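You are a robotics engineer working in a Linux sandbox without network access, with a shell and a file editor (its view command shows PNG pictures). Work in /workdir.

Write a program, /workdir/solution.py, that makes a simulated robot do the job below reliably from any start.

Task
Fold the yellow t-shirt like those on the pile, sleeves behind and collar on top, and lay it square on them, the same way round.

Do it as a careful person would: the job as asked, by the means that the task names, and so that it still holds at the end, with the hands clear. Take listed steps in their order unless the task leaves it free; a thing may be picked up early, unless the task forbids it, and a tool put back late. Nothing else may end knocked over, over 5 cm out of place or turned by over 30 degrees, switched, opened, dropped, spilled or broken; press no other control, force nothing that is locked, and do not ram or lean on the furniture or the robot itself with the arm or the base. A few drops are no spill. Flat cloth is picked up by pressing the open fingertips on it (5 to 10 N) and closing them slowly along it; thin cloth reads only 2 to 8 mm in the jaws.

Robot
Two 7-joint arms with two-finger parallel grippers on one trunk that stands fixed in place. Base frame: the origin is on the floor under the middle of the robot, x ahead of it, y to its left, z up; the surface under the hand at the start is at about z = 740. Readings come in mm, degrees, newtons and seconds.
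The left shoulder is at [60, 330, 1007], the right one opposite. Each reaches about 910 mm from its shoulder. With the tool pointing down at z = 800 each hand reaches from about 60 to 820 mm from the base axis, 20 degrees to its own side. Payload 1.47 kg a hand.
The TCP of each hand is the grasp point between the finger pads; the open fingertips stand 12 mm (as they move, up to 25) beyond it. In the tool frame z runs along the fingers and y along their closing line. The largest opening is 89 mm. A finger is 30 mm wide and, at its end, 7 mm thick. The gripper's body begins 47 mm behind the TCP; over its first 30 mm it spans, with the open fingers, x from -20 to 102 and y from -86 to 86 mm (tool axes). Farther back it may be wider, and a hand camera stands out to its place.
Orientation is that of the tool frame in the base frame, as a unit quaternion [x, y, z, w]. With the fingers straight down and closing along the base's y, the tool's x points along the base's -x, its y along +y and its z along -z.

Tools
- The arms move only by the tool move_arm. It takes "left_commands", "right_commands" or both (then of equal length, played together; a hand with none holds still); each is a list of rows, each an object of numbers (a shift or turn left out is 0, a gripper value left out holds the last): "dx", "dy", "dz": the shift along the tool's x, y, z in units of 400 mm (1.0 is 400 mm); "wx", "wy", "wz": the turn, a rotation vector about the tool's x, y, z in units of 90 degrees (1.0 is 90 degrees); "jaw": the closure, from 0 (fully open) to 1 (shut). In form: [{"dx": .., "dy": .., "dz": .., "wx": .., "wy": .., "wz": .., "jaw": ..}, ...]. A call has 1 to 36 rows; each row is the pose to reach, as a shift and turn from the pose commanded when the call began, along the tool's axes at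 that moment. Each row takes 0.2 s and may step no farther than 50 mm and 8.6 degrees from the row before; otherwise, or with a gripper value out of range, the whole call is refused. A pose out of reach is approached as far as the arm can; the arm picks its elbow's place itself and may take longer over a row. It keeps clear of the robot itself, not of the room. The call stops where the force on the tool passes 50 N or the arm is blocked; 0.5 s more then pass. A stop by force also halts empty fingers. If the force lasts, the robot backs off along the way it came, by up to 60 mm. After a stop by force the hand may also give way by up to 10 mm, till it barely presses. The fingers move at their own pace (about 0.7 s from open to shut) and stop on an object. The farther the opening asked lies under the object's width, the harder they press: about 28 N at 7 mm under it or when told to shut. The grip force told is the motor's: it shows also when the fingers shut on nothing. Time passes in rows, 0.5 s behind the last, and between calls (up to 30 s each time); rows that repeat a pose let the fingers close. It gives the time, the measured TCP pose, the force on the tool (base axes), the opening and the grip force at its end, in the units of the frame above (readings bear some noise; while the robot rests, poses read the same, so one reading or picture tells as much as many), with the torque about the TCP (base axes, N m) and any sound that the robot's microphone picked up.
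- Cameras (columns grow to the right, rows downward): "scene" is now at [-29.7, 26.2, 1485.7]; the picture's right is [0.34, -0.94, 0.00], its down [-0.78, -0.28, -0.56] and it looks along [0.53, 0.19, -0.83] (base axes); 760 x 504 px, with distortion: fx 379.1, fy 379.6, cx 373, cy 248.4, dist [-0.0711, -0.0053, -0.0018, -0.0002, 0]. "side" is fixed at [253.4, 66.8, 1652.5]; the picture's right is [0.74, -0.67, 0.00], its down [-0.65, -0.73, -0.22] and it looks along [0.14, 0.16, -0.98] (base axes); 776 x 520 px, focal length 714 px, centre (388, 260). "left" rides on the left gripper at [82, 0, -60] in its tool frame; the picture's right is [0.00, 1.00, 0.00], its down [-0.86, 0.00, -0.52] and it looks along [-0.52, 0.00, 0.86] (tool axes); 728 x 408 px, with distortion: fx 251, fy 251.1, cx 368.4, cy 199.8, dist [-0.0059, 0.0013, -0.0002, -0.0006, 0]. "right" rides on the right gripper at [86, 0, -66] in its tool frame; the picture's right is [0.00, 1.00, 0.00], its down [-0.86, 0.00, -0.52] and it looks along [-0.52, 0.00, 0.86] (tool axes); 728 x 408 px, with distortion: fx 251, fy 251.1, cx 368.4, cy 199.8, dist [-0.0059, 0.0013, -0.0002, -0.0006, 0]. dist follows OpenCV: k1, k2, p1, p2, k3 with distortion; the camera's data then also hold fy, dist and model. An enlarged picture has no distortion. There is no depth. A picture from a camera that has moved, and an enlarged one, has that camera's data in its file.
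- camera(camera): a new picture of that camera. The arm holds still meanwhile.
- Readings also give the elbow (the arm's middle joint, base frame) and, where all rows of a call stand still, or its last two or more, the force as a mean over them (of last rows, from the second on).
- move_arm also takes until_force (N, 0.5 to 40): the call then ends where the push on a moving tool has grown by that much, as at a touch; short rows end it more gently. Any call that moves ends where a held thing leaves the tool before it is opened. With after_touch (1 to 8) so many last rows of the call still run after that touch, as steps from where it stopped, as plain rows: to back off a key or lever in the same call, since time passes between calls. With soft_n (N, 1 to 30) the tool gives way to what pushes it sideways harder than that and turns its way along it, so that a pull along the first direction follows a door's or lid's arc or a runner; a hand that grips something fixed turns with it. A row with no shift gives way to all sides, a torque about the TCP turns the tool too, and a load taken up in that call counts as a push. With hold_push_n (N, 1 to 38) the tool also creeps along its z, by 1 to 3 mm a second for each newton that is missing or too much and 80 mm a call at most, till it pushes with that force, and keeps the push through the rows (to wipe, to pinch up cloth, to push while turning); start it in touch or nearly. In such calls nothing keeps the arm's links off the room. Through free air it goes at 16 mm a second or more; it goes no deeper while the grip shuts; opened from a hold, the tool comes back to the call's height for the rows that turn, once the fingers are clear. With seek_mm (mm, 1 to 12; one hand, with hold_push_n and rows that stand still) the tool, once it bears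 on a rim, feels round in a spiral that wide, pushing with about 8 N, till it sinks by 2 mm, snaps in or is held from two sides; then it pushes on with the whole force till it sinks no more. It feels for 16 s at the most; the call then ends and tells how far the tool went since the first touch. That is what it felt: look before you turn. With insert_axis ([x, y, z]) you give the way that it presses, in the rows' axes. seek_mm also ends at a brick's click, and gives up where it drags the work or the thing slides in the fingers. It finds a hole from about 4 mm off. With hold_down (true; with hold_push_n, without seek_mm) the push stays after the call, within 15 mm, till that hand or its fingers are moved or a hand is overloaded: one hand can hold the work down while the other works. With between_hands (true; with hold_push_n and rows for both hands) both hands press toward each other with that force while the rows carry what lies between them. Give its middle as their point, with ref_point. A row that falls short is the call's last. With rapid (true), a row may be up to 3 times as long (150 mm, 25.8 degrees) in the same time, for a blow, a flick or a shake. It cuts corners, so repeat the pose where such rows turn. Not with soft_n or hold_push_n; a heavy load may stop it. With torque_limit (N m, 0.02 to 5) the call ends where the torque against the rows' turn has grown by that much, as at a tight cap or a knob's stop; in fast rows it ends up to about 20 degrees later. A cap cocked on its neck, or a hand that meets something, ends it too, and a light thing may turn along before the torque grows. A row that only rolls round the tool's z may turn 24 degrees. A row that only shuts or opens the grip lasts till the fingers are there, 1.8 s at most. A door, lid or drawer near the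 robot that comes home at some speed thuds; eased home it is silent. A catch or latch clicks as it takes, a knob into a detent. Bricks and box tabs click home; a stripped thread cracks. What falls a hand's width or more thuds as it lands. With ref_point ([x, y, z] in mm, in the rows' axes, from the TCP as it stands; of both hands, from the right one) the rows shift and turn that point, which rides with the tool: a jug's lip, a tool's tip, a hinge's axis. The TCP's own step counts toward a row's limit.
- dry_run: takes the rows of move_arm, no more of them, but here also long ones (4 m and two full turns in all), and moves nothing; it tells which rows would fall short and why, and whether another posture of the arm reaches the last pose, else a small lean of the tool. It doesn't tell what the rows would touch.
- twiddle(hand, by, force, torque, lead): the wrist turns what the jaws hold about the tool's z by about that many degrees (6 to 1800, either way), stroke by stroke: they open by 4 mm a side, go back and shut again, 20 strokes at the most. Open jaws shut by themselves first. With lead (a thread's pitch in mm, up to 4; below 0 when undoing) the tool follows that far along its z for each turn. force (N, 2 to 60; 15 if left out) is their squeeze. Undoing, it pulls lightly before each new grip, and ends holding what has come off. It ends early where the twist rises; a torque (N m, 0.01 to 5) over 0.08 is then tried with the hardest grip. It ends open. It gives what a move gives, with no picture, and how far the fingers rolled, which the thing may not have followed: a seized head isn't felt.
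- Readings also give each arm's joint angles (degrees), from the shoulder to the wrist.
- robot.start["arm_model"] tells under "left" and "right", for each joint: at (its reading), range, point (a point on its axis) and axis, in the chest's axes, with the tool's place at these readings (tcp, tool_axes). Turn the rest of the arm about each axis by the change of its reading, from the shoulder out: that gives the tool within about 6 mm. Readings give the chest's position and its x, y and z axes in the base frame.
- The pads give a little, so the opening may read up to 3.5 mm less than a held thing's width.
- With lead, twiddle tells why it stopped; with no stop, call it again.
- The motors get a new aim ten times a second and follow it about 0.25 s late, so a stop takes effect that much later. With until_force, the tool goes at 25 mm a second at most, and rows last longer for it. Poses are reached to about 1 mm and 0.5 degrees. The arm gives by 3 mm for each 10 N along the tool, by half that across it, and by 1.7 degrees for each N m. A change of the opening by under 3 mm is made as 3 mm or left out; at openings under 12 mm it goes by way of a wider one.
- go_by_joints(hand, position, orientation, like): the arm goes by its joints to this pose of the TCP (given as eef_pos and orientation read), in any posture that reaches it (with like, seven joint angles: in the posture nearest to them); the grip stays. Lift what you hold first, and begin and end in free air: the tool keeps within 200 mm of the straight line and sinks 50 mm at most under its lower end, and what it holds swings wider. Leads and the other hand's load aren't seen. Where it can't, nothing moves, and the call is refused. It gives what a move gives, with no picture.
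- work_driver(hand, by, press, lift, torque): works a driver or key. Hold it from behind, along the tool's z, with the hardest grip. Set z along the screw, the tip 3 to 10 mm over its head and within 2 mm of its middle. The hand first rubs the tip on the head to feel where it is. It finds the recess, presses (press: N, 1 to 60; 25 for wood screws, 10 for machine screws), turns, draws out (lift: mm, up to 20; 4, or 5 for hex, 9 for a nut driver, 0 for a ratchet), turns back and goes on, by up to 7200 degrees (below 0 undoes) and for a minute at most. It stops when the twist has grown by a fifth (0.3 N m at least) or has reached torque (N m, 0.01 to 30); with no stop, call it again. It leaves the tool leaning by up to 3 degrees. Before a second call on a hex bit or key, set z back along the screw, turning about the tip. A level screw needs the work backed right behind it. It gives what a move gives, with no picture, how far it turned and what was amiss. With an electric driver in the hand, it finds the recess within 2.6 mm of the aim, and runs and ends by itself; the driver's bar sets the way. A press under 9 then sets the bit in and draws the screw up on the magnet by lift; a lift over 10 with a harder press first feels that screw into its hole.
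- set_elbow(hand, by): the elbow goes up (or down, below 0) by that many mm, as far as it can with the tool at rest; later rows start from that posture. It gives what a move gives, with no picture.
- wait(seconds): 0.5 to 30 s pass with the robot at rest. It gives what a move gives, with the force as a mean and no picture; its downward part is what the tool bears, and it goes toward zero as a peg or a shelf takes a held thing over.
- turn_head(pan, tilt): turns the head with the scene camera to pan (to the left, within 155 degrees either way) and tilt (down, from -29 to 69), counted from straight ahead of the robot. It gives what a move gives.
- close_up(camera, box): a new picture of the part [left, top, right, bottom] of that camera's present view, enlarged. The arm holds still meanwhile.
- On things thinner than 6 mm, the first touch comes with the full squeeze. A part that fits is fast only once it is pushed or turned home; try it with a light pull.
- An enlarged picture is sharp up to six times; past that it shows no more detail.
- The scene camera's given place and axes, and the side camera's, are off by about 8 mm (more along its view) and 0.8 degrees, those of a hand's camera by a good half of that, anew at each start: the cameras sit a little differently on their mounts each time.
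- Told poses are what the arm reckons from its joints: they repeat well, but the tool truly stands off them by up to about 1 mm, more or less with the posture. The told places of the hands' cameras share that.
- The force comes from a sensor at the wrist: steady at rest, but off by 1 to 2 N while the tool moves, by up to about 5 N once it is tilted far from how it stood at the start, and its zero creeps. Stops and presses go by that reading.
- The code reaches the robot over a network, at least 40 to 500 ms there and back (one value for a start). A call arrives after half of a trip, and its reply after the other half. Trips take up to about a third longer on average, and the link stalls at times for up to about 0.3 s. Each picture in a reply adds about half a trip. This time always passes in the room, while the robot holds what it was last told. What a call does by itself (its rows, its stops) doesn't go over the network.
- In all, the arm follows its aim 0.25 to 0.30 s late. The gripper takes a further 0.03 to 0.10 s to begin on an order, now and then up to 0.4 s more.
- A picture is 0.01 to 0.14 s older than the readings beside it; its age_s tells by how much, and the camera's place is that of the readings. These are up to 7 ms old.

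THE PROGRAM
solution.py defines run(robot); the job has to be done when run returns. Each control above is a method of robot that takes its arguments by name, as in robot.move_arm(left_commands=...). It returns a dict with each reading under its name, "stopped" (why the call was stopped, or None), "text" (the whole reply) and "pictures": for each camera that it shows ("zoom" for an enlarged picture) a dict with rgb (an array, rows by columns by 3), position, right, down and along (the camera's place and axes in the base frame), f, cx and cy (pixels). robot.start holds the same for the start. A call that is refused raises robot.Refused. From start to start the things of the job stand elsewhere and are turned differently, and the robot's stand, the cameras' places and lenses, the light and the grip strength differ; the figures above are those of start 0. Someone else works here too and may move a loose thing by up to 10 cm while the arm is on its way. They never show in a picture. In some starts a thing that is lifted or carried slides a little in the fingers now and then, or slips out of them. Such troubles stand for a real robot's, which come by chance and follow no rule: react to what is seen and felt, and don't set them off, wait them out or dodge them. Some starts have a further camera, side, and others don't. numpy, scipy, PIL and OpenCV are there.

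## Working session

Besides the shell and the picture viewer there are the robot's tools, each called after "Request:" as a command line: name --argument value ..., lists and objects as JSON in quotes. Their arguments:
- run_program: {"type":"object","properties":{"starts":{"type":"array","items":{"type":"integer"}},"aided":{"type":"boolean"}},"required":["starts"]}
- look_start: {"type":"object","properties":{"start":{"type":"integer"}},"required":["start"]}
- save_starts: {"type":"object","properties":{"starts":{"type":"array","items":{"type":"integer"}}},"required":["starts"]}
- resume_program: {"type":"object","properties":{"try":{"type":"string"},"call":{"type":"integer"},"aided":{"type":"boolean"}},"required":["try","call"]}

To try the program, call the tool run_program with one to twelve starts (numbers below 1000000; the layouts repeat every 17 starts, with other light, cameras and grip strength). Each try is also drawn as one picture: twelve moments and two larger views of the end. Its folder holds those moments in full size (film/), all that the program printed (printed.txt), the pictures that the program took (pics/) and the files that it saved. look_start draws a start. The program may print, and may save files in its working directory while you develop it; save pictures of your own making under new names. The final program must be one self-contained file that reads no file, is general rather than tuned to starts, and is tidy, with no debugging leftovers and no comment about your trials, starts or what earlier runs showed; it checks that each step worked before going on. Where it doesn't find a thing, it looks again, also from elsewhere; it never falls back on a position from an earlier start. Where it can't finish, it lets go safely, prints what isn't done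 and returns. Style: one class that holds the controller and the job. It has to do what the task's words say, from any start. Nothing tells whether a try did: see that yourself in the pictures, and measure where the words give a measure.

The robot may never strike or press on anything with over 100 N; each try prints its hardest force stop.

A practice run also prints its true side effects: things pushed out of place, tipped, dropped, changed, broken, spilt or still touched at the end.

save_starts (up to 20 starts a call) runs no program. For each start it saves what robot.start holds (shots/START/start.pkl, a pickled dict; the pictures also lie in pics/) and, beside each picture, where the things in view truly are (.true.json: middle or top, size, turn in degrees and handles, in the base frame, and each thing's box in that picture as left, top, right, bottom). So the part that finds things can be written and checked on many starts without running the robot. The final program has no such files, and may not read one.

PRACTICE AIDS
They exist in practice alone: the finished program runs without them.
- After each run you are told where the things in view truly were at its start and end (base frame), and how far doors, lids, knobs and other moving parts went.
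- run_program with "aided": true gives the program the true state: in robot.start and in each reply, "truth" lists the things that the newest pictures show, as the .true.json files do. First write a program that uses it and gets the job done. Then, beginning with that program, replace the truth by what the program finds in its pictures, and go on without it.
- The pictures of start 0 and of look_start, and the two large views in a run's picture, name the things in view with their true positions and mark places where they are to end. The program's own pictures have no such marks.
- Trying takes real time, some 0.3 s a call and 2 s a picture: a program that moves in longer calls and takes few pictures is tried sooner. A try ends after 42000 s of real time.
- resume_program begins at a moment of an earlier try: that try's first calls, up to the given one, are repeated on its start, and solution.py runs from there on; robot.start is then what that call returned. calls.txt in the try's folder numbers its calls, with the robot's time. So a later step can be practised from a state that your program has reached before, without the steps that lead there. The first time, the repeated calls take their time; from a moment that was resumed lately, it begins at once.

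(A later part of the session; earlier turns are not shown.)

```bash
cd /workdir; cat dev/kin.py; sed -n 1,60p dev/fake.py; grep DRY runs/017_start10/log.txt | tail -32 | sed 's/DRY //; s/the arm would meet the other arm/MEET/g; s/left hand would fall short//' | cut -c1-100
```

```text
import numpy as np
from scipy.spatial.transform import Rotation as Rot
class Arm:
    def __init__(s, m, chest):
        s.at=np.array(m['at']); s.pt=np.array(m['point'])+chest; s.ax=np.array(m['axis']); s.ax/=np.linalg.norm(s.ax,axis=1)[:,None]
        s.tcp=np.array(m['tcp'])+chest; s.R=np.array(m['tool_axes']).T; s.rng=np.array(m['range'])
    def fk(s,q):
        R=np.eye(3); t=np.zeros(3); P=[];A=[]
        for i in range(7):
            P.append(R@s.pt[i]+t); A.append(R@s.ax[i])
            r=Rot.from_rotvec(s.ax[i]*np.radians(q[i]-s.at[i])).as_matrix()
            t=t+R@(s.pt[i]-r@s.pt[i]); R=R@r
        return R@s.tcp+t, R@s.R, np.array(P), np.array(A)
    def ik(s,p,R,q0,rest=None):
        q=np.array(q0,float)
        for it in range(100):
            x,Rx,P,A=s.fk(q)
            e=np.r_[(p-x)/300,Rot.from_matrix(R@Rx.T).as_rotvec()]
            J=np.vstack([np.cross(A,x-P).T/300,A.T])
            Ji=J.T@np.linalg.inv(J@J.T+1e-3*np.eye(6))
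            dq=Ji@e
            if rest is not None:
                g=np.zeros(7); g[2]=-np.radians(q[2]-rest)
                dq+=(np.eye(7)-np.linalg.pinv(J)@J)@g*0.5
            q=np.clip(q+np.degrees(dq*min(1,0.3/np.abs(dq).max())),s.rng[:,0],s.rng[:,1])
            if np.abs(dq).max()<1e-4: break
        return q,np.linalg.norm(e[:3])*300,np.degrees(np.linalg.norm(e[3:]))
if __name__=='__main__':
    import pickle
    np.set_printoptions(precision=1,suppress=True)
    s=pickle.load(open('shots/3/start.pkl','rb'))
    for h in ('left','right'):
        a=Arm(s['arm_model'][h],np.array(s['chest position']))
        x,R,P,A=a.fk(np.zeros(7)); print(h,x,R,P,A,sep='\n')
    a=Arm(s['arm_model']['right'],np.array(s['chest position']))
    print(a.fk([171.8, -28.0, -99.1, 34.4, -39.5, 133.1, -137.9])[0])
    for i in range(17):
        s=pickle.load(open(f'shots/{i}/start.pkl','rb')); print(i,s['left_joint angles'],s['right_joint angles'])
"""Kinematic stand-in for the robot, to catch refused rows, unreachable poses and crashes before a real try."""
import pickle, json, sys, numpy as np, cv2
from scipy.spatial.transform import Rotation as Rot
sys.path.insert(0,'/workdir/dev')
from kin import Arm
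class Fake:
    class Refused(Exception): pass
    def __init__(s,n):
        s.start=pickle.load(open(f'/workdir/shots/{n}/start.pkl','rb')); s.start['truth']=json.load(open(f'/workdir/shots/{n}/pics/000_scene.true.json'))['things']
        s.st={k:v for k,v in s.start.items() if k not in('pictures','arm_model')}; s.st['text']=''
        s.arm={h:Arm(s.start['arm_model'][h],np.array(s.start['chest position'])) for h in('left','right')}
    def reply(s,**k): return dict(s.st,pictures={},**k)
    def put(s,h,p,R,q0=None):
        q,e1,e2=s.arm[h].ik(p,R.as_matrix(),s.st[h+'_joint angles'] if q0 is None else q0,rest=0.0)
        s.st[h+'_joint angles']=q.tolist(); s.st[h+'_eef_pos']=list(np.round(p,1)); s.st[h+'_orientation']=list(R.as_quat())
        if e1>2 or e2>1: s.st['text']+=f'SHORT {h} {np.round(p)} {e1:.0f} {e2:.0f} q {np.round(q)}\n'
    def move_arm(s,left_commands=None,right_commands=None,rapid=False,**k):
        s.st['text']=''
        for h,rows in(('left',left_commands),('right',right_commands)):
            if not rows: continue
            assert len(rows)<=36
            p0=np.array(s.st[h+'_eef_pos']);R0=Rot.from_quat(s.st[h+'_orientation']); pp,Rp=p0,R0
            for r in rows:
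                p=p0+R0.apply([400*r.get(a,0) for a in('dx','dy','dz')]); R=R0*Rot.from_rotvec([90*r.get(a,0) for a in('wx','wy','wz')],degrees=True)
                f=3 if rapid else 1
                if np.linalg.norm(p-pp)>50*f or np.degrees((Rp.inv()*R).magnitude())>8.6*f: raise s.Refused(f'{h} step')
                s.put(h,p,R); pp,Rp=p,R
            s.st[h+'_finger_gap']=max(2,89*(1-rows[-1]['jaw'])); n=len(rows)
        s.st['t']=round(s.st['t']+0.2*n+0.8,1); return s.reply()
    def go_by_joints(s,hand,position,orientation,like): s.st['text']=''; s.put(hand,np.array(position),Rot.from_quat(orientation),like); return s.reply()
    def turn_head(s,**k): return s.reply()
    def wait(s,**k): return s.reply()
    def camera(s,camera): return dict(text='',stopped=None,pictures={camera:s.start['pictures'][camera]})
    def close_up(s,camera,box): return dict(text='',stopped=None,pictures={'zoom':s.start['pictures'][camera]})
[ 297. -132.  184.] (233, 105) 400 0.38 -60 329 20 : row 13 (row 13: MEET; short by 15.0 mm and 2.0 
[ 297. -132.  184.] (233, 105) 400 0.38 -130 329 20 : row 13 (row 13: MEET; short by 15.0 mm and 2.0
[ 297. -132.  184.] (233, 105) 400 0.22 -60 329 20 every row is in reach
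[ 297. -132.  184.] (233, 105) 400 0.22 -130 329 20 every row is in reach
[ 297. -132.  184.] (233, 105) 425 0.38 -60 329 20 : row 12, 13 (row 12: MEET; short by 35.0 mm and 
[ 297. -132.  184.] (233, 105) 425 0.38 -130 329 20 : row 12, 13 (row 12: MEET; short by 35.0 mm and
[ 297. -132.  184.] (233, 105) 425 0.22 -60 329 20 : row 13 (row 13: MEET; short by 12.0 mm and 1.0 
[ 297. -132.  184.] (233, 105) 425 0.22 -130 329 20 : row 13 (row 13: MEET; short by 12.0 mm and 1.0
[ 297. -132.  184.] (180, 110) 400 0.38 -60 349 20 every row is in reach
[ 297. -132.  184.] (180, 110) 400 0.38 -130 159 25 : row 10, 11, 12, 13, 14, 15, 16, 17, 18, 19, 20
[ 297. -132.  184.] (180, 110) 400 0.22 -60 349 20 every row is in reach
[ 297. -132.  184.] (180, 110) 400 0.22 -130 159 25 : row 10, 11, 12, 13, 14, 15, 16, 17, 18, 19, 20
[ 297. -132.  184.] (180, 110) 425 0.38 -60 349 20 : row 20 (row 20: MEET; short by 13.0 mm and 0.0 
[ 297. -132.  184.] (180, 110) 425 0.38 -130 159 25 : row 10, 11, 12, 13, 14, 15, 16, 17, 18, 19, 20
[ 297. -132.  184.] (180, 110) 425 0.22 -60 349 20 : row 20 (row 20: MEET; short by 13.0 mm and 0.0 
[ 297. -132.  184.] (180, 110) 425 0.22 -130 159 25 : row 10, 11, 12, 13, 14, 15, 16, 17, 18, 19, 20
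[ 275. -160.  180.] (233, 105) 400 0.38 -60 330 21 every row is in reach
[ 275. -160.  180.] (233, 105) 400 0.38 -130 330 21 every row is in reach
[ 275. -160.  180.] (233, 105) 400 0.22 -60 330 21 every row is in reach
[ 275. -160.  180.] (233, 105) 400 0.22 -130 330 21 every row is in reach
[ 275. -160.  180.] (233, 105) 425 0.38 -60 330 21 : row 8, 14, 15 (row 8: MEET; short by 73.0 mm an
[ 275. -160.  180.] (233, 105) 425 0.38 -130 330 21 : row 8, 14, 15 (row 8: MEET; short by 73.0 mm a
[ 275. -160.  180.] (233, 105) 425 0.22 -60 330 21 : row 8 (row 8: MEET; short by 73.0 mm and 6.0 de
[ 275. -160.  180.] (233, 105) 425 0.22 -130 330 21 : row 8 (row 8: MEET; short by 73.0 mm and 6.0 d
[ 275. -160.  180.] (180, 110) 400 0.38 -60 335 20 every row is in reach
[ 275. -160.  180.] (180, 110) 400 0.38 -130 335 20 every row is in reach
[ 275. -160.  180.] (180, 110) 400 0.22 -60 335 20 every row is in reach
[ 275. -160.  180.] (180, 110) 400 0.22 -130 335 20 every row is in reach
[ 275. -160.  180.] (180, 110) 425 0.38 -60 335 20 every row is in reach
[ 275. -160.  180.] (180, 110) 425 0.38 -130 335 20 every row is in reach
[ 275. -160.  180.] (180, 110) 425 0.22 -60 335 20 every row is in reach
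[ 275. -160.  180.] (180, 110) 425 0.22 -130 335 20 every row is in reach
```

```bash
cd /workdir; ls; ls dev; wc -l dev/base.py dev/job.py dev/devtools.py; cat dev/base.py
```

```text
dev
pics
runs
shots
solution.py
start0
__pycache__
base.py
devtools.py
exp007.py
fake.py
final.py
ghost.py
grips.py
job.py
job_013.py
kin.py
lib.py
lib2.py
meas.py
mont.py
offs.py
placed.py
r012
r014
r015
r016
seq.py
summ.py
t_cal.py
t_fake.py
t_ghost.py
t_neck.py
t_perc.py
t_sleeve.py
t_tmpl.py
tops.py
view
views.py
vis.py
  420 dev/base.py
  554 dev/job.py
   43 dev/devtools.py
 1017 total
"""Shake out a T-shirt, fold it like those on the pile and lay it on them.

Lengths are in mm, angles in degrees, places in the base frame. A garment's pose is (x, y, heading):
the point between the tips of its collar, and the direction from its hem to its collar. Points of the
pattern are (across, down) from there.
"""
from types import SimpleNamespace

import cv2
import numpy as np
from scipy import ndimage
from scipy.optimize import least_squares
from scipy.spatial.transform import Rotation

HANDS = ("left", "right")
SIDE = {"left": 1, "right": -1}
OTHER = {"left": "right", "right": "left"}
SHOULDER = {hand: np.array([60.0, 330.0 * SIDE[hand], 1007.0]) for hand in HANDS}
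FULL_GAP = 89.0
FINGERTIP = 24.6    # beyond the TCP, with the jaws nearly shut
WRIST = 247.0       # behind the TCP
WRIST_OFFSET = 76.0
LEAST_STRETCH = 185.0  # of an arm, shoulder to wrist
MOST_STRETCH = 612.0
REACH = 828.0  # along the table, from under the shoulder

HALF_WIDTH = 155.0
LENGTH = 445.0
PILE_HALF_WIDTH = 90.0
PILE_LENGTH = 218.0
PILE_HEIGHT = 42.0

CELL = 2.0
GRID_X = np.arange(130.0, 1100.0, CELL)
GRID_Y = np.arange(-850.0, 760.0, CELL)


def unit(vector):
    return np.asarray(vector, float) / np.linalg.norm(vector)


def azimuth(vector):
    return float(np.degrees(np.arctan2(vector[1], vector[0])))


def direction(angle):
    return np.array([np.cos(np.radians(angle)), np.sin(np.radians(angle))])


def wrap(angle):
    return (angle + 180) % 360 - 180


def mirrored_line(*corners, spacing=6.0):
    """Points along a line of the pattern, and along its mirror image."""
    corners = np.array(corners, float)
    half = np.vstack([np.linspace(a, b, max(2, int(np.linalg.norm(b - a) / spacing)), endpoint=False)
                      for a, b in zip(corners, corners[1:])])
    return np.vstack([half, half * [-1, 1]])


COLLAR = ((0, 15), (25, 13), (42, 0), (54, 8))
SHIRT_OUTLINE = np.vstack([mirrored_line(*COLLAR, (127, 41)), mirrored_line((157, 200), (155, 370), spacing=9)])
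COLLAR_OUTLINE = mirrored_line(*COLLAR, (66, 13), spacing=4)
HEM_OUTLINE = mirrored_line((0, 0), (150, 0), (155, 8), (155, 130))
FOLDED_OUTLINE = mirrored_line(*COLLAR, (88, 22), (91, 35), (87, 205), (75, 215), (0, 218))
FRONT_NECKLINE = mirrored_line((0, 67), (14, 65), (27, 59), (38, 49), (45, 38), spacing=3)


def place(pose, points):
    """Where points of the pattern lie for a garment in this pose."""
    points = np.asarray(points, float)
    return pose[:2] + points[..., :1] * direction(pose[2] + 90) - points[..., 1:] * direction(pose[2])


def unplace(pose, points):
    offset = np.asarray(points, float) - pose[:2]
    return np.stack([offset @ direction(pose[2] + 90), -offset @ direction(pose[2])], -1)


def at_height(points, z):
    points = np.asarray(points, float)
    return np.concatenate([points, np.full(points.shape[:-1] + (1,), float(z))], -1)


def project(picture, points):
    offset = np.asarray(points, float) - picture["position"]
    depth = offset @ picture["along"]
    depth = np.where(depth > 1, depth, np.nan)
    x, y = offset @ picture["right"] / depth, offset @ picture["down"] / depth
    if picture.get("dist") is not None:
        k1, k2, p1, p2, k3 = picture["dist"]
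        r2 = x * x + y * y
        gain = np.where(r2 < 3.2, 1 + k1 * r2 + k2 * r2 ** 2 + k3 * r2 ** 3, np.nan)
        x, y = (x * gain + 2 * p1 * x * y + p2 * (r2 + 2 * x * x),
                y * gain + p1 * (r2 + 2 * y * y) + 2 * p2 * x * y)
    return np.stack([picture["cx"] + picture["f"] * x, picture["cy"] + picture.get("fy", picture["f"]) * y], -1)


def resample(picture, points):
    """The colours that a picture shows at a grid of points; black outside it."""
    pixels = np.nan_to_num(project(picture, points), nan=-9).astype(np.float32)
    return cv2.remap(np.ascontiguousarray(picture["rgb"]), pixels[..., 0], pixels[..., 1], cv2.INTER_LINEAR)


def remounted(picture, error):
    """The picture with its camera shifted and turned along its own axes."""
    axes = np.array([picture[key] for key in ("right", "down", "along")]).T
    turned = axes @ Rotation.from_rotvec(error[3:], degrees=True).as_matrix()
    return dict(picture, position=picture["position"] + axes @ error[:3],
                right=turned[:, 0], down=turned[:, 1], along=turned[:, 2])


def find_fingertips(picture, tip, turn):
    """The pixel at which the shut fingertips' end shows, and how well they match there."""
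    corners = np.array([[x, y, z] for x in (-15, 15) for y in (-7, 7) for z in (-22, 0)])
    expected = project(picture, tip)
    scale = picture["f"] / np.linalg.norm(tip - picture["position"])
    half = int(40 * scale)
    outline = project(picture, tip + turn.apply(corners)) - expected + half
    shape = np.zeros((2 * half, 2 * half), np.uint8)
    cv2.fillConvexPoly(shape, cv2.convexHull(np.round(outline * 8).astype(np.int32)), 1, shift=3)
    end = np.arange(2 * half)[:, None] > outline[:, 1].max() - 14 * scale
    inside = end & (shape > 0) & (cv2.distanceTransform(shape, cv2.DIST_L2, 5) < 4 * scale)
    around = end & (shape == 0) & (cv2.distanceTransform(1 - shape, cv2.DIST_L2, 5) < 4 * scale)
    light = cv2.GaussianBlur(picture["rgb"], (0, 0), 1).max(2).astype(np.float32)
    dark = np.clip(2 - light / (0.35 * np.percentile(light, 70)), 0, 1).astype(np.float32)
    match = cv2.matchTemplate(dark, (inside / inside.sum() - around / around.sum()).astype(np.float32), cv2.TM_CCORR)
    rows, columns = np.indices(match.shape) + half
    match[np.hypot(columns - expected[0], rows - expected[1]) > 50 * scale] = -1
    best = np.unravel_index(match.argmax(), match.shape)
    return np.array([columns[best], rows[best]], float), float(match[best])


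def yellow(colours):
    hsv = cv2.cvtColor(cv2.GaussianBlur(colours, (0, 0), 0.6), cv2.COLOR_RGB2HSV)
    mask = (hsv[..., 0] >= 16) & (hsv[..., 0] <= 32) & (hsv[..., 1] > 120) & (hsv[..., 2] > 25)
    return ndimage.binary_opening(mask, np.ones((2, 2)))


def table_grid(z):
    return at_height(np.stack(np.meshgrid(GRID_X, GRID_Y, indexing="ij"), -1), z)


def patches(mask, least=4000):
    """The connected parts of a mask of the table, largest first."""
    labels, _ = ndimage.label(mask)
    areas = np.bincount(labels.ravel())[1:] * CELL ** 2
    found = []
    for label in np.argsort(-areas)[:np.sum(areas > least)] + 1:
        part = ndimage.binary_fill_holes(labels == label).astype(np.uint8)
        rows, columns = np.nonzero(part)
        outside = cv2.distanceTransform(1 - part, cv2.DIST_L2, 5) - cv2.distanceTransform(part, cv2.DIST_L2, 5)
        found.append(SimpleNamespace(points=np.c_[GRID_X[rows], GRID_Y[columns]], area=len(rows) * CELL ** 2,
                                     outside=(outside - 0.5 * np.sign(outside)) * CELL))
    return found


def beyond_edge(patch, points):
    """How far points lie outside a patch (below 0: inside it)."""
    cells = (np.asarray(points) - [GRID_X[0], GRID_Y[0]]) / CELL
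    return ndimage.map_coordinates(patch.outside, np.moveaxis(cells, -1, 0), order=1, mode="nearest")


def fit_outline(patch, outline, headings=range(0, 360, 6), near=None, foot=None):
    """The pose in which an outline best follows a patch's edge, and the share of it that does.

    For a thick thing, foot tells where the points under the outline show.
    """
    def misfit(pose):
        points = place(pose, outline)
        off = beyond_edge(patch, points)
        return off if foot is None else np.maximum(off, beyond_edge(patch, foot(points)))

    points, guesses = patch.points[::7], [] if near is None else [near]
    for heading in headings:
        across, down = unplace(np.array([0, 0, heading]), points).T
        top = down.min()
        for rows in (down < top + 25, down < top + 110, down > top + outline[:, 1].max() - 60):
            if rows.any():
                middle = (across[rows].min() + across[rows].max()) / 2
                guesses.append(np.r_[place(np.array([0, 0, heading]), (middle, top)), heading])
    guesses.sort(key=lambda pose: np.minimum(abs(misfit(pose)), 25).mean())
    fits = []
    for pose in guesses[:6]:
        for slack in (10, 3):
            pose = least_squares(misfit, pose, loss="cauchy", f_scale=slack, x_scale=[1, 1, 0.3], max_nfev=12).x
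        fits.append((pose, float(np.mean(abs(misfit(pose)) < 6)), np.minimum(abs(misfit(pose)), 12).mean()))
    return min(fits, key=lambda fit: fit[2])[:2]


def neckline(picture, pose, z):
    """How clearly the seam of the deep front neckline shows, and how far off its place in the pattern."""
    grid = np.stack(np.meshgrid(np.arange(-100.0, 101), np.arange(-20.0, 110), indexing="ij"), -1)
    light = resample(picture, at_height(place(pose, grid), z)).astype(np.float32)[..., :2].sum(-1) + 1
    lines = np.clip(1 - cv2.GaussianBlur(light, (0, 0), 1.2) / cv2.GaussianBlur(light, (0, 0), 5), -0.05, 0.08)
    shifts = np.array([(across, down) for across in range(-44, 45, 2) for down in range(-24, 25)])
    lowest = FRONT_NECKLINE[0]
    seams = [lowest + (FRONT_NECKLINE - lowest) @ [[1, skew], [0, depth]] for depth in (0.7, 1, 1.35) for skew in (-0.2, 0, 0.2)]
    cells = np.round(np.array(seams)[:, None] + shifts[:, None] - grid[0, 0]).astype(int)
    strength = np.percentile(lines[cells[..., 0], cells[..., 1]], 30, axis=-1).max(0)
    return float(strength.max()), shifts[strength.argmax()]


def tip_of(points, outward, inset=14):
    """A point just inside the corner that lies farthest this way, and the direction in which that corner points."""
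    end = points[np.argmax(points @ outward)]
    distance = np.linalg.norm(points - end, axis=1)
    way = unit(end - points[distance < 45].mean(0))
    near = points[distance < 28]
    reach = (near @ way).max()
    middle = near[near @ way > reach - 2 * inset].mean(0)
    return middle + way * (reach - inset - middle @ way), azimuth(way)


def edge_of(points, through, outward):
    """Where a finger-wide lane through a point, followed in this direction, leaves the cloth."""
    offset = points - through
    lane = offset[abs(offset @ direction(outward + 90)) < 11] @ direction(outward)
    if len(lane) < 20:
        return None
    return through + direction(outward) * (np.sort(lane)[-6] + CELL / 2)


def tool_turn(camera_side, lean):
    """The tool with its camera at this azimuth and its fingers leaning by a level vector of degrees."""
    upright = Rotation.from_euler("xz", [180, camera_side], degrees=True)
    return Rotation.from_rotvec([lean[1], -lean[0], 0], degrees=True) * upright


def arm_stretch(hand, tip, turn):
    """The distance from shoulder to wrist, and the roll of the last joint."""
    x, y, z = turn.as_matrix().T
    reach = tip - (FINGERTIP + WRIST) * z - SHOULDER[hand]
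    across = reach - (reach @ z) * z
    return np.hypot(reach @ z, np.linalg.norm(across) - WRIST_OFFSET), azimuth((across @ x, across @ y))


def within_reach(hand, tip, camera_side, lean):
    """The lean, with as much more of it from or to the shoulder as the arm needs to get there."""
    def stretch(lean):
        return arm_stretch(hand, tip, tool_turn(camera_side, lean))[0]

    cramped = stretch(lean) < LEAST_STRETCH
    way = unit((tip - SHOULDER[hand])[:2]) * (-1 if cramped else 1)
    extra = 0.0
    for step in (8, 2, 0.5):
        while extra < 85 and (stretch(lean + extra * way) < LEAST_STRETCH if cramped
                              else stretch(lean + extra * way) > MOST_STRETCH):
            extra += step
        extra = max(0.0, extra - step)
    return lean + extra * way


def tip_drop(turn, gap):
    """How far the lowest corner of the fingertips lies under their middle."""
    x, y, _ = turn.as_matrix().T
    return 13 * abs(x[2]) + (gap / 2 + 5) * abs(y[2])


class Controller:
    def __init__(self, robot):
        self.robot = robot
        self.state = dict(robot.start)
        self.table = 740.0
        self.aim = {}
        self.mount = np.zeros(6)
        self.scene = None

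    def require(self, condition, trouble):
        if not condition:
            raise RuntimeError(trouble)

    # ---- arms ----

    def call(self, control, **arguments):
        reply = getattr(self.robot, control)(**arguments)
        self.state.update(reply)
        return reply

    def turn(self, hand):
        return Rotation.from_quat(self.state[hand + "_orientation"])

    def tip(self, hand):
        return self.state[hand + "_eef_pos"] + self.turn(hand).apply([0, 0, FINGERTIP])

    def holds(self, *hands):
        return all(0.6 < self.state[hand + "_finger_gap"] < 12 and self.aim[hand]["gap"] == 0 for hand in hands)

    def pose_for(self, hand, aim):
        """TCP, turn and gap for an aim; its height is that of the fingertips' lowest corner over the table."""
        tip = np.r_[aim["xy"], self.table + aim["z"]]
        turn = tool_turn(aim["side"], aim["lean"])
        return tip + [0, 0, tip_drop(turn, aim["gap"])] - turn.apply([0, 0, FINGERTIP]), turn, aim["gap"]

    def resolved(self, hand, aim, change):
        aim = dict(aim, **change)
        aim["xy"], aim["lean"] = np.array(aim["xy"], float), np.array(aim["lean"], float)
        away = azimuth(aim["xy"] - SHOULDER[hand][:2])
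        self.require("xy" not in change or aim["z"] > 140 or np.linalg.norm(aim["xy"] - SHOULDER[hand][:2]) < REACH + 8,
                     "the shirt lies out of reach")
        aim["side"] = away + wrap(aim["side"] - away)
        aim["lean"] = within_reach(hand, np.r_[aim["xy"], self.table + aim["z"] + 6], aim["side"], aim["lean"])
        return aim

    def plan(self, legs):
        """Rows for each hand. A leg gives changes of the hands' aims, and may give a step length and least rows."""
        hands = [hand for hand in HANDS if any(hand in leg for leg in legs)]
        aims = {hand: self.aim[hand] for hand in hands}
        rows = {hand: [] for hand in hands}
        for leg in legs:
            step = leg.get("step", 45)
            ends = {hand: self.resolved(hand, aims[hand], leg.get(hand, {})) for hand in hands}
            count = leg.get("rows", 1)
            while True:
                paths = {hand: [self.pose_for(hand, {key: aims[hand][key] + (end - aims[hand][key]) * k / count
                                                     for key, end in ends[hand].items()}) for k in range(count + 1)]
                         for hand in hands}
                load = max(max(np.linalg.norm(a[0] - b[0]) / min(2 * step, 135),
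                               np.linalg.norm(a[0] + a[1].apply([0, 0, FINGERTIP]) - b[0] - b[1].apply([0, 0, FINGERTIP])) / step,
                               np.degrees((a[1].inv() * b[1]).magnitude()) / (20 if step > 60 else 14))
                           for path in paths.values() for a, b in zip(path, path[1:]))
                if load <= 1:
                    break
                count = max(count + 1, int(count * load))
            for hand in hands:
                rows[hand] += paths[hand][1:]
            aims = ends
        return rows, aims

    def commands(self, rows):
        commands = {}
        for hand, poses in rows.items():
            origin, back = np.array(self.state[hand + "_eef_pos"]), self.turn(hand).inv()
            commands[hand + "_commands"] = [
                dict(zip(("dx", "dy", "dz", "wx", "wy", "wz", "jaw"),
                         np.r_[back.apply(tcp - origin) / 400, (back * turn).as_rotvec(degrees=True) / 90,
                               np.clip(1 - gap / FULL_GAP, 0, 1)].tolist())) for tcp, turn, gap in poses]
        return commands

    def take_stock(self, hand):
        """Sets the aim to where the hand is."""
        turn, tip, aim = self.turn(hand), self.tip(hand), self.aim[hand]
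        fingers = turn.apply([0, 0, 1])
        lean = fingers[:2] / max(np.linalg.norm(fingers[:2]), 1e-9) * np.degrees(np.arccos(np.clip(-fingers[2], -1, 1)))
        side = azimuth(((tool_turn(0, lean) * tool_turn(0, (0, 0)).inv()).inv() * turn).apply([1, 0, 0]))
        self.aim[hand] = dict(xy=tip[:2], z=tip[2] - self.table - tip_drop(turn, aim["gap"]),
                              side=aim["side"] + wrap(side - aim["side"]), lean=lean, gap=aim["gap"])

    def go(self, *legs, **options):
        """Plays the legs; true if the hands got to their ends."""
        rows, aims = self.plan(legs)
        count = len(next(iter(rows.values())))
        share = int(np.ceil(count / np.ceil(count / 30)))
        for first in range(0, count, share):
            part = {hand: poses[first:first + share] for hand, poses in rows.items()}
            try:
                stopped = self.call("move_arm", **self.commands(part), **(options or {"rapid": True}))["stopped"]
            except self.robot.Refused:
                stopped = self.call("wait", seconds=0.5) is not None
            if stopped:
                break
        self.aim.update(aims)
        missed = [hand for hand in rows if np.linalg.norm(self.state[hand + "_eef_pos"] - rows[hand][-1][0]) > 8]
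        for hand in rows:
            if stopped or options or hand in missed:
                self.aim[hand]["gap"] = part[hand][-1][2]
                self.take_stock(hand)
        self.require("blocked" not in str(stopped), "an arm was blocked")
        return not stopped and (bool(options) or not missed)

    def go_by_joints(self, hand, **aim):
        """Takes a hand to an aim in a posture with the elbow up and the wrist in the middle of its range."""
        aim = self.resolved(hand, dict(side=0.0, lean=(0, 0), gap=self.aim.get(hand, {}).get("gap", FULL_GAP)), aim)
        tcp, turn, _ = self.pose_for(hand, aim)
        away = azimuth(tcp - SHOULDER[hand])
        like = [-SIDE[hand] * away, 0, 0, 100, 0, 80, -SIDE[hand] * wrap(away - aim["side"])]
        self.call("go_by_joints", hand=hand, position=tcp.tolist(), orientation=turn.as_quat().tolist(), like=like)
        self.aim[hand] = aim

    # ---- eyes ----

    def picture(self, points=None):
        """A picture of the head's camera, enlarged to these points if any are given."""
        if points is None:
            self.scene = self.call("camera", camera="scene")["pictures"]["scene"]
            return remounted(self.scene, self.mount)
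        height, width = self.scene["rgb"].shape[:2]
        pixels = project(remounted(self.scene, self.mount), points).reshape(-1, 2)
        low = np.clip(np.nanmin(pixels, 0), 0, [width - 60, height - 40])
        high = np.clip(np.nanmax(pixels, 0), low + [60, 40], [width, height])
        box = np.r_[low, high].astype(int).tolist()
        return remounted(self.call("close_up", camera="scene", box=box)["pictures"]["zoom"], self.mount)

    def face(self, pan, tilt):
        self.call("turn_head", pan=float(pan), tilt=float(tilt))
        return self.picture()

    def calibrate(self):
        """Finds how the head's camera sits on its mount, from where it sees the fingertips."""
        sightings = []
        for spots in (((600, 200, 165), (520, -500, 135)), ((520, 50, 185), (680, -400, 135)),
                      ((500, 100, 285), (450, -300, 285))):
            self.go({"step": 120, **{hand: dict(xy=spot[:2], z=spot[2], gap=0) for hand, spot in zip(HANDS, spots)}},
                    {"rows": 1})
            for hand in HANDS:
                tip = self.tip(hand)
                margin = 42 * np.linalg.norm(tip - self.scene["position"]) / self.scene["f"]
                picture = self.picture([tip + sign * margin * (1.5 * self.scene["right"] + self.scene["down"])
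                                        for sign in (-1, 1)])
                pixel, match = find_fingertips(picture, tip, self.turn(hand))
                if match > 0.6:
                    sightings.append((picture, tip, pixel))

        def misfit(error):
            seen = [(project(remounted(picture, error), tip) - pixel) * np.linalg.norm(tip - picture["position"])
                    / picture["f"] / 0.7 for picture, tip, pixel in sightings]
            return np.concatenate(seen + [error / [8, 8, 8, 0.8, 0.8, 0.8]])

        self.mount = least_squares(misfit, np.zeros(6), loss="soft_l1", f_scale=2.0).x
```

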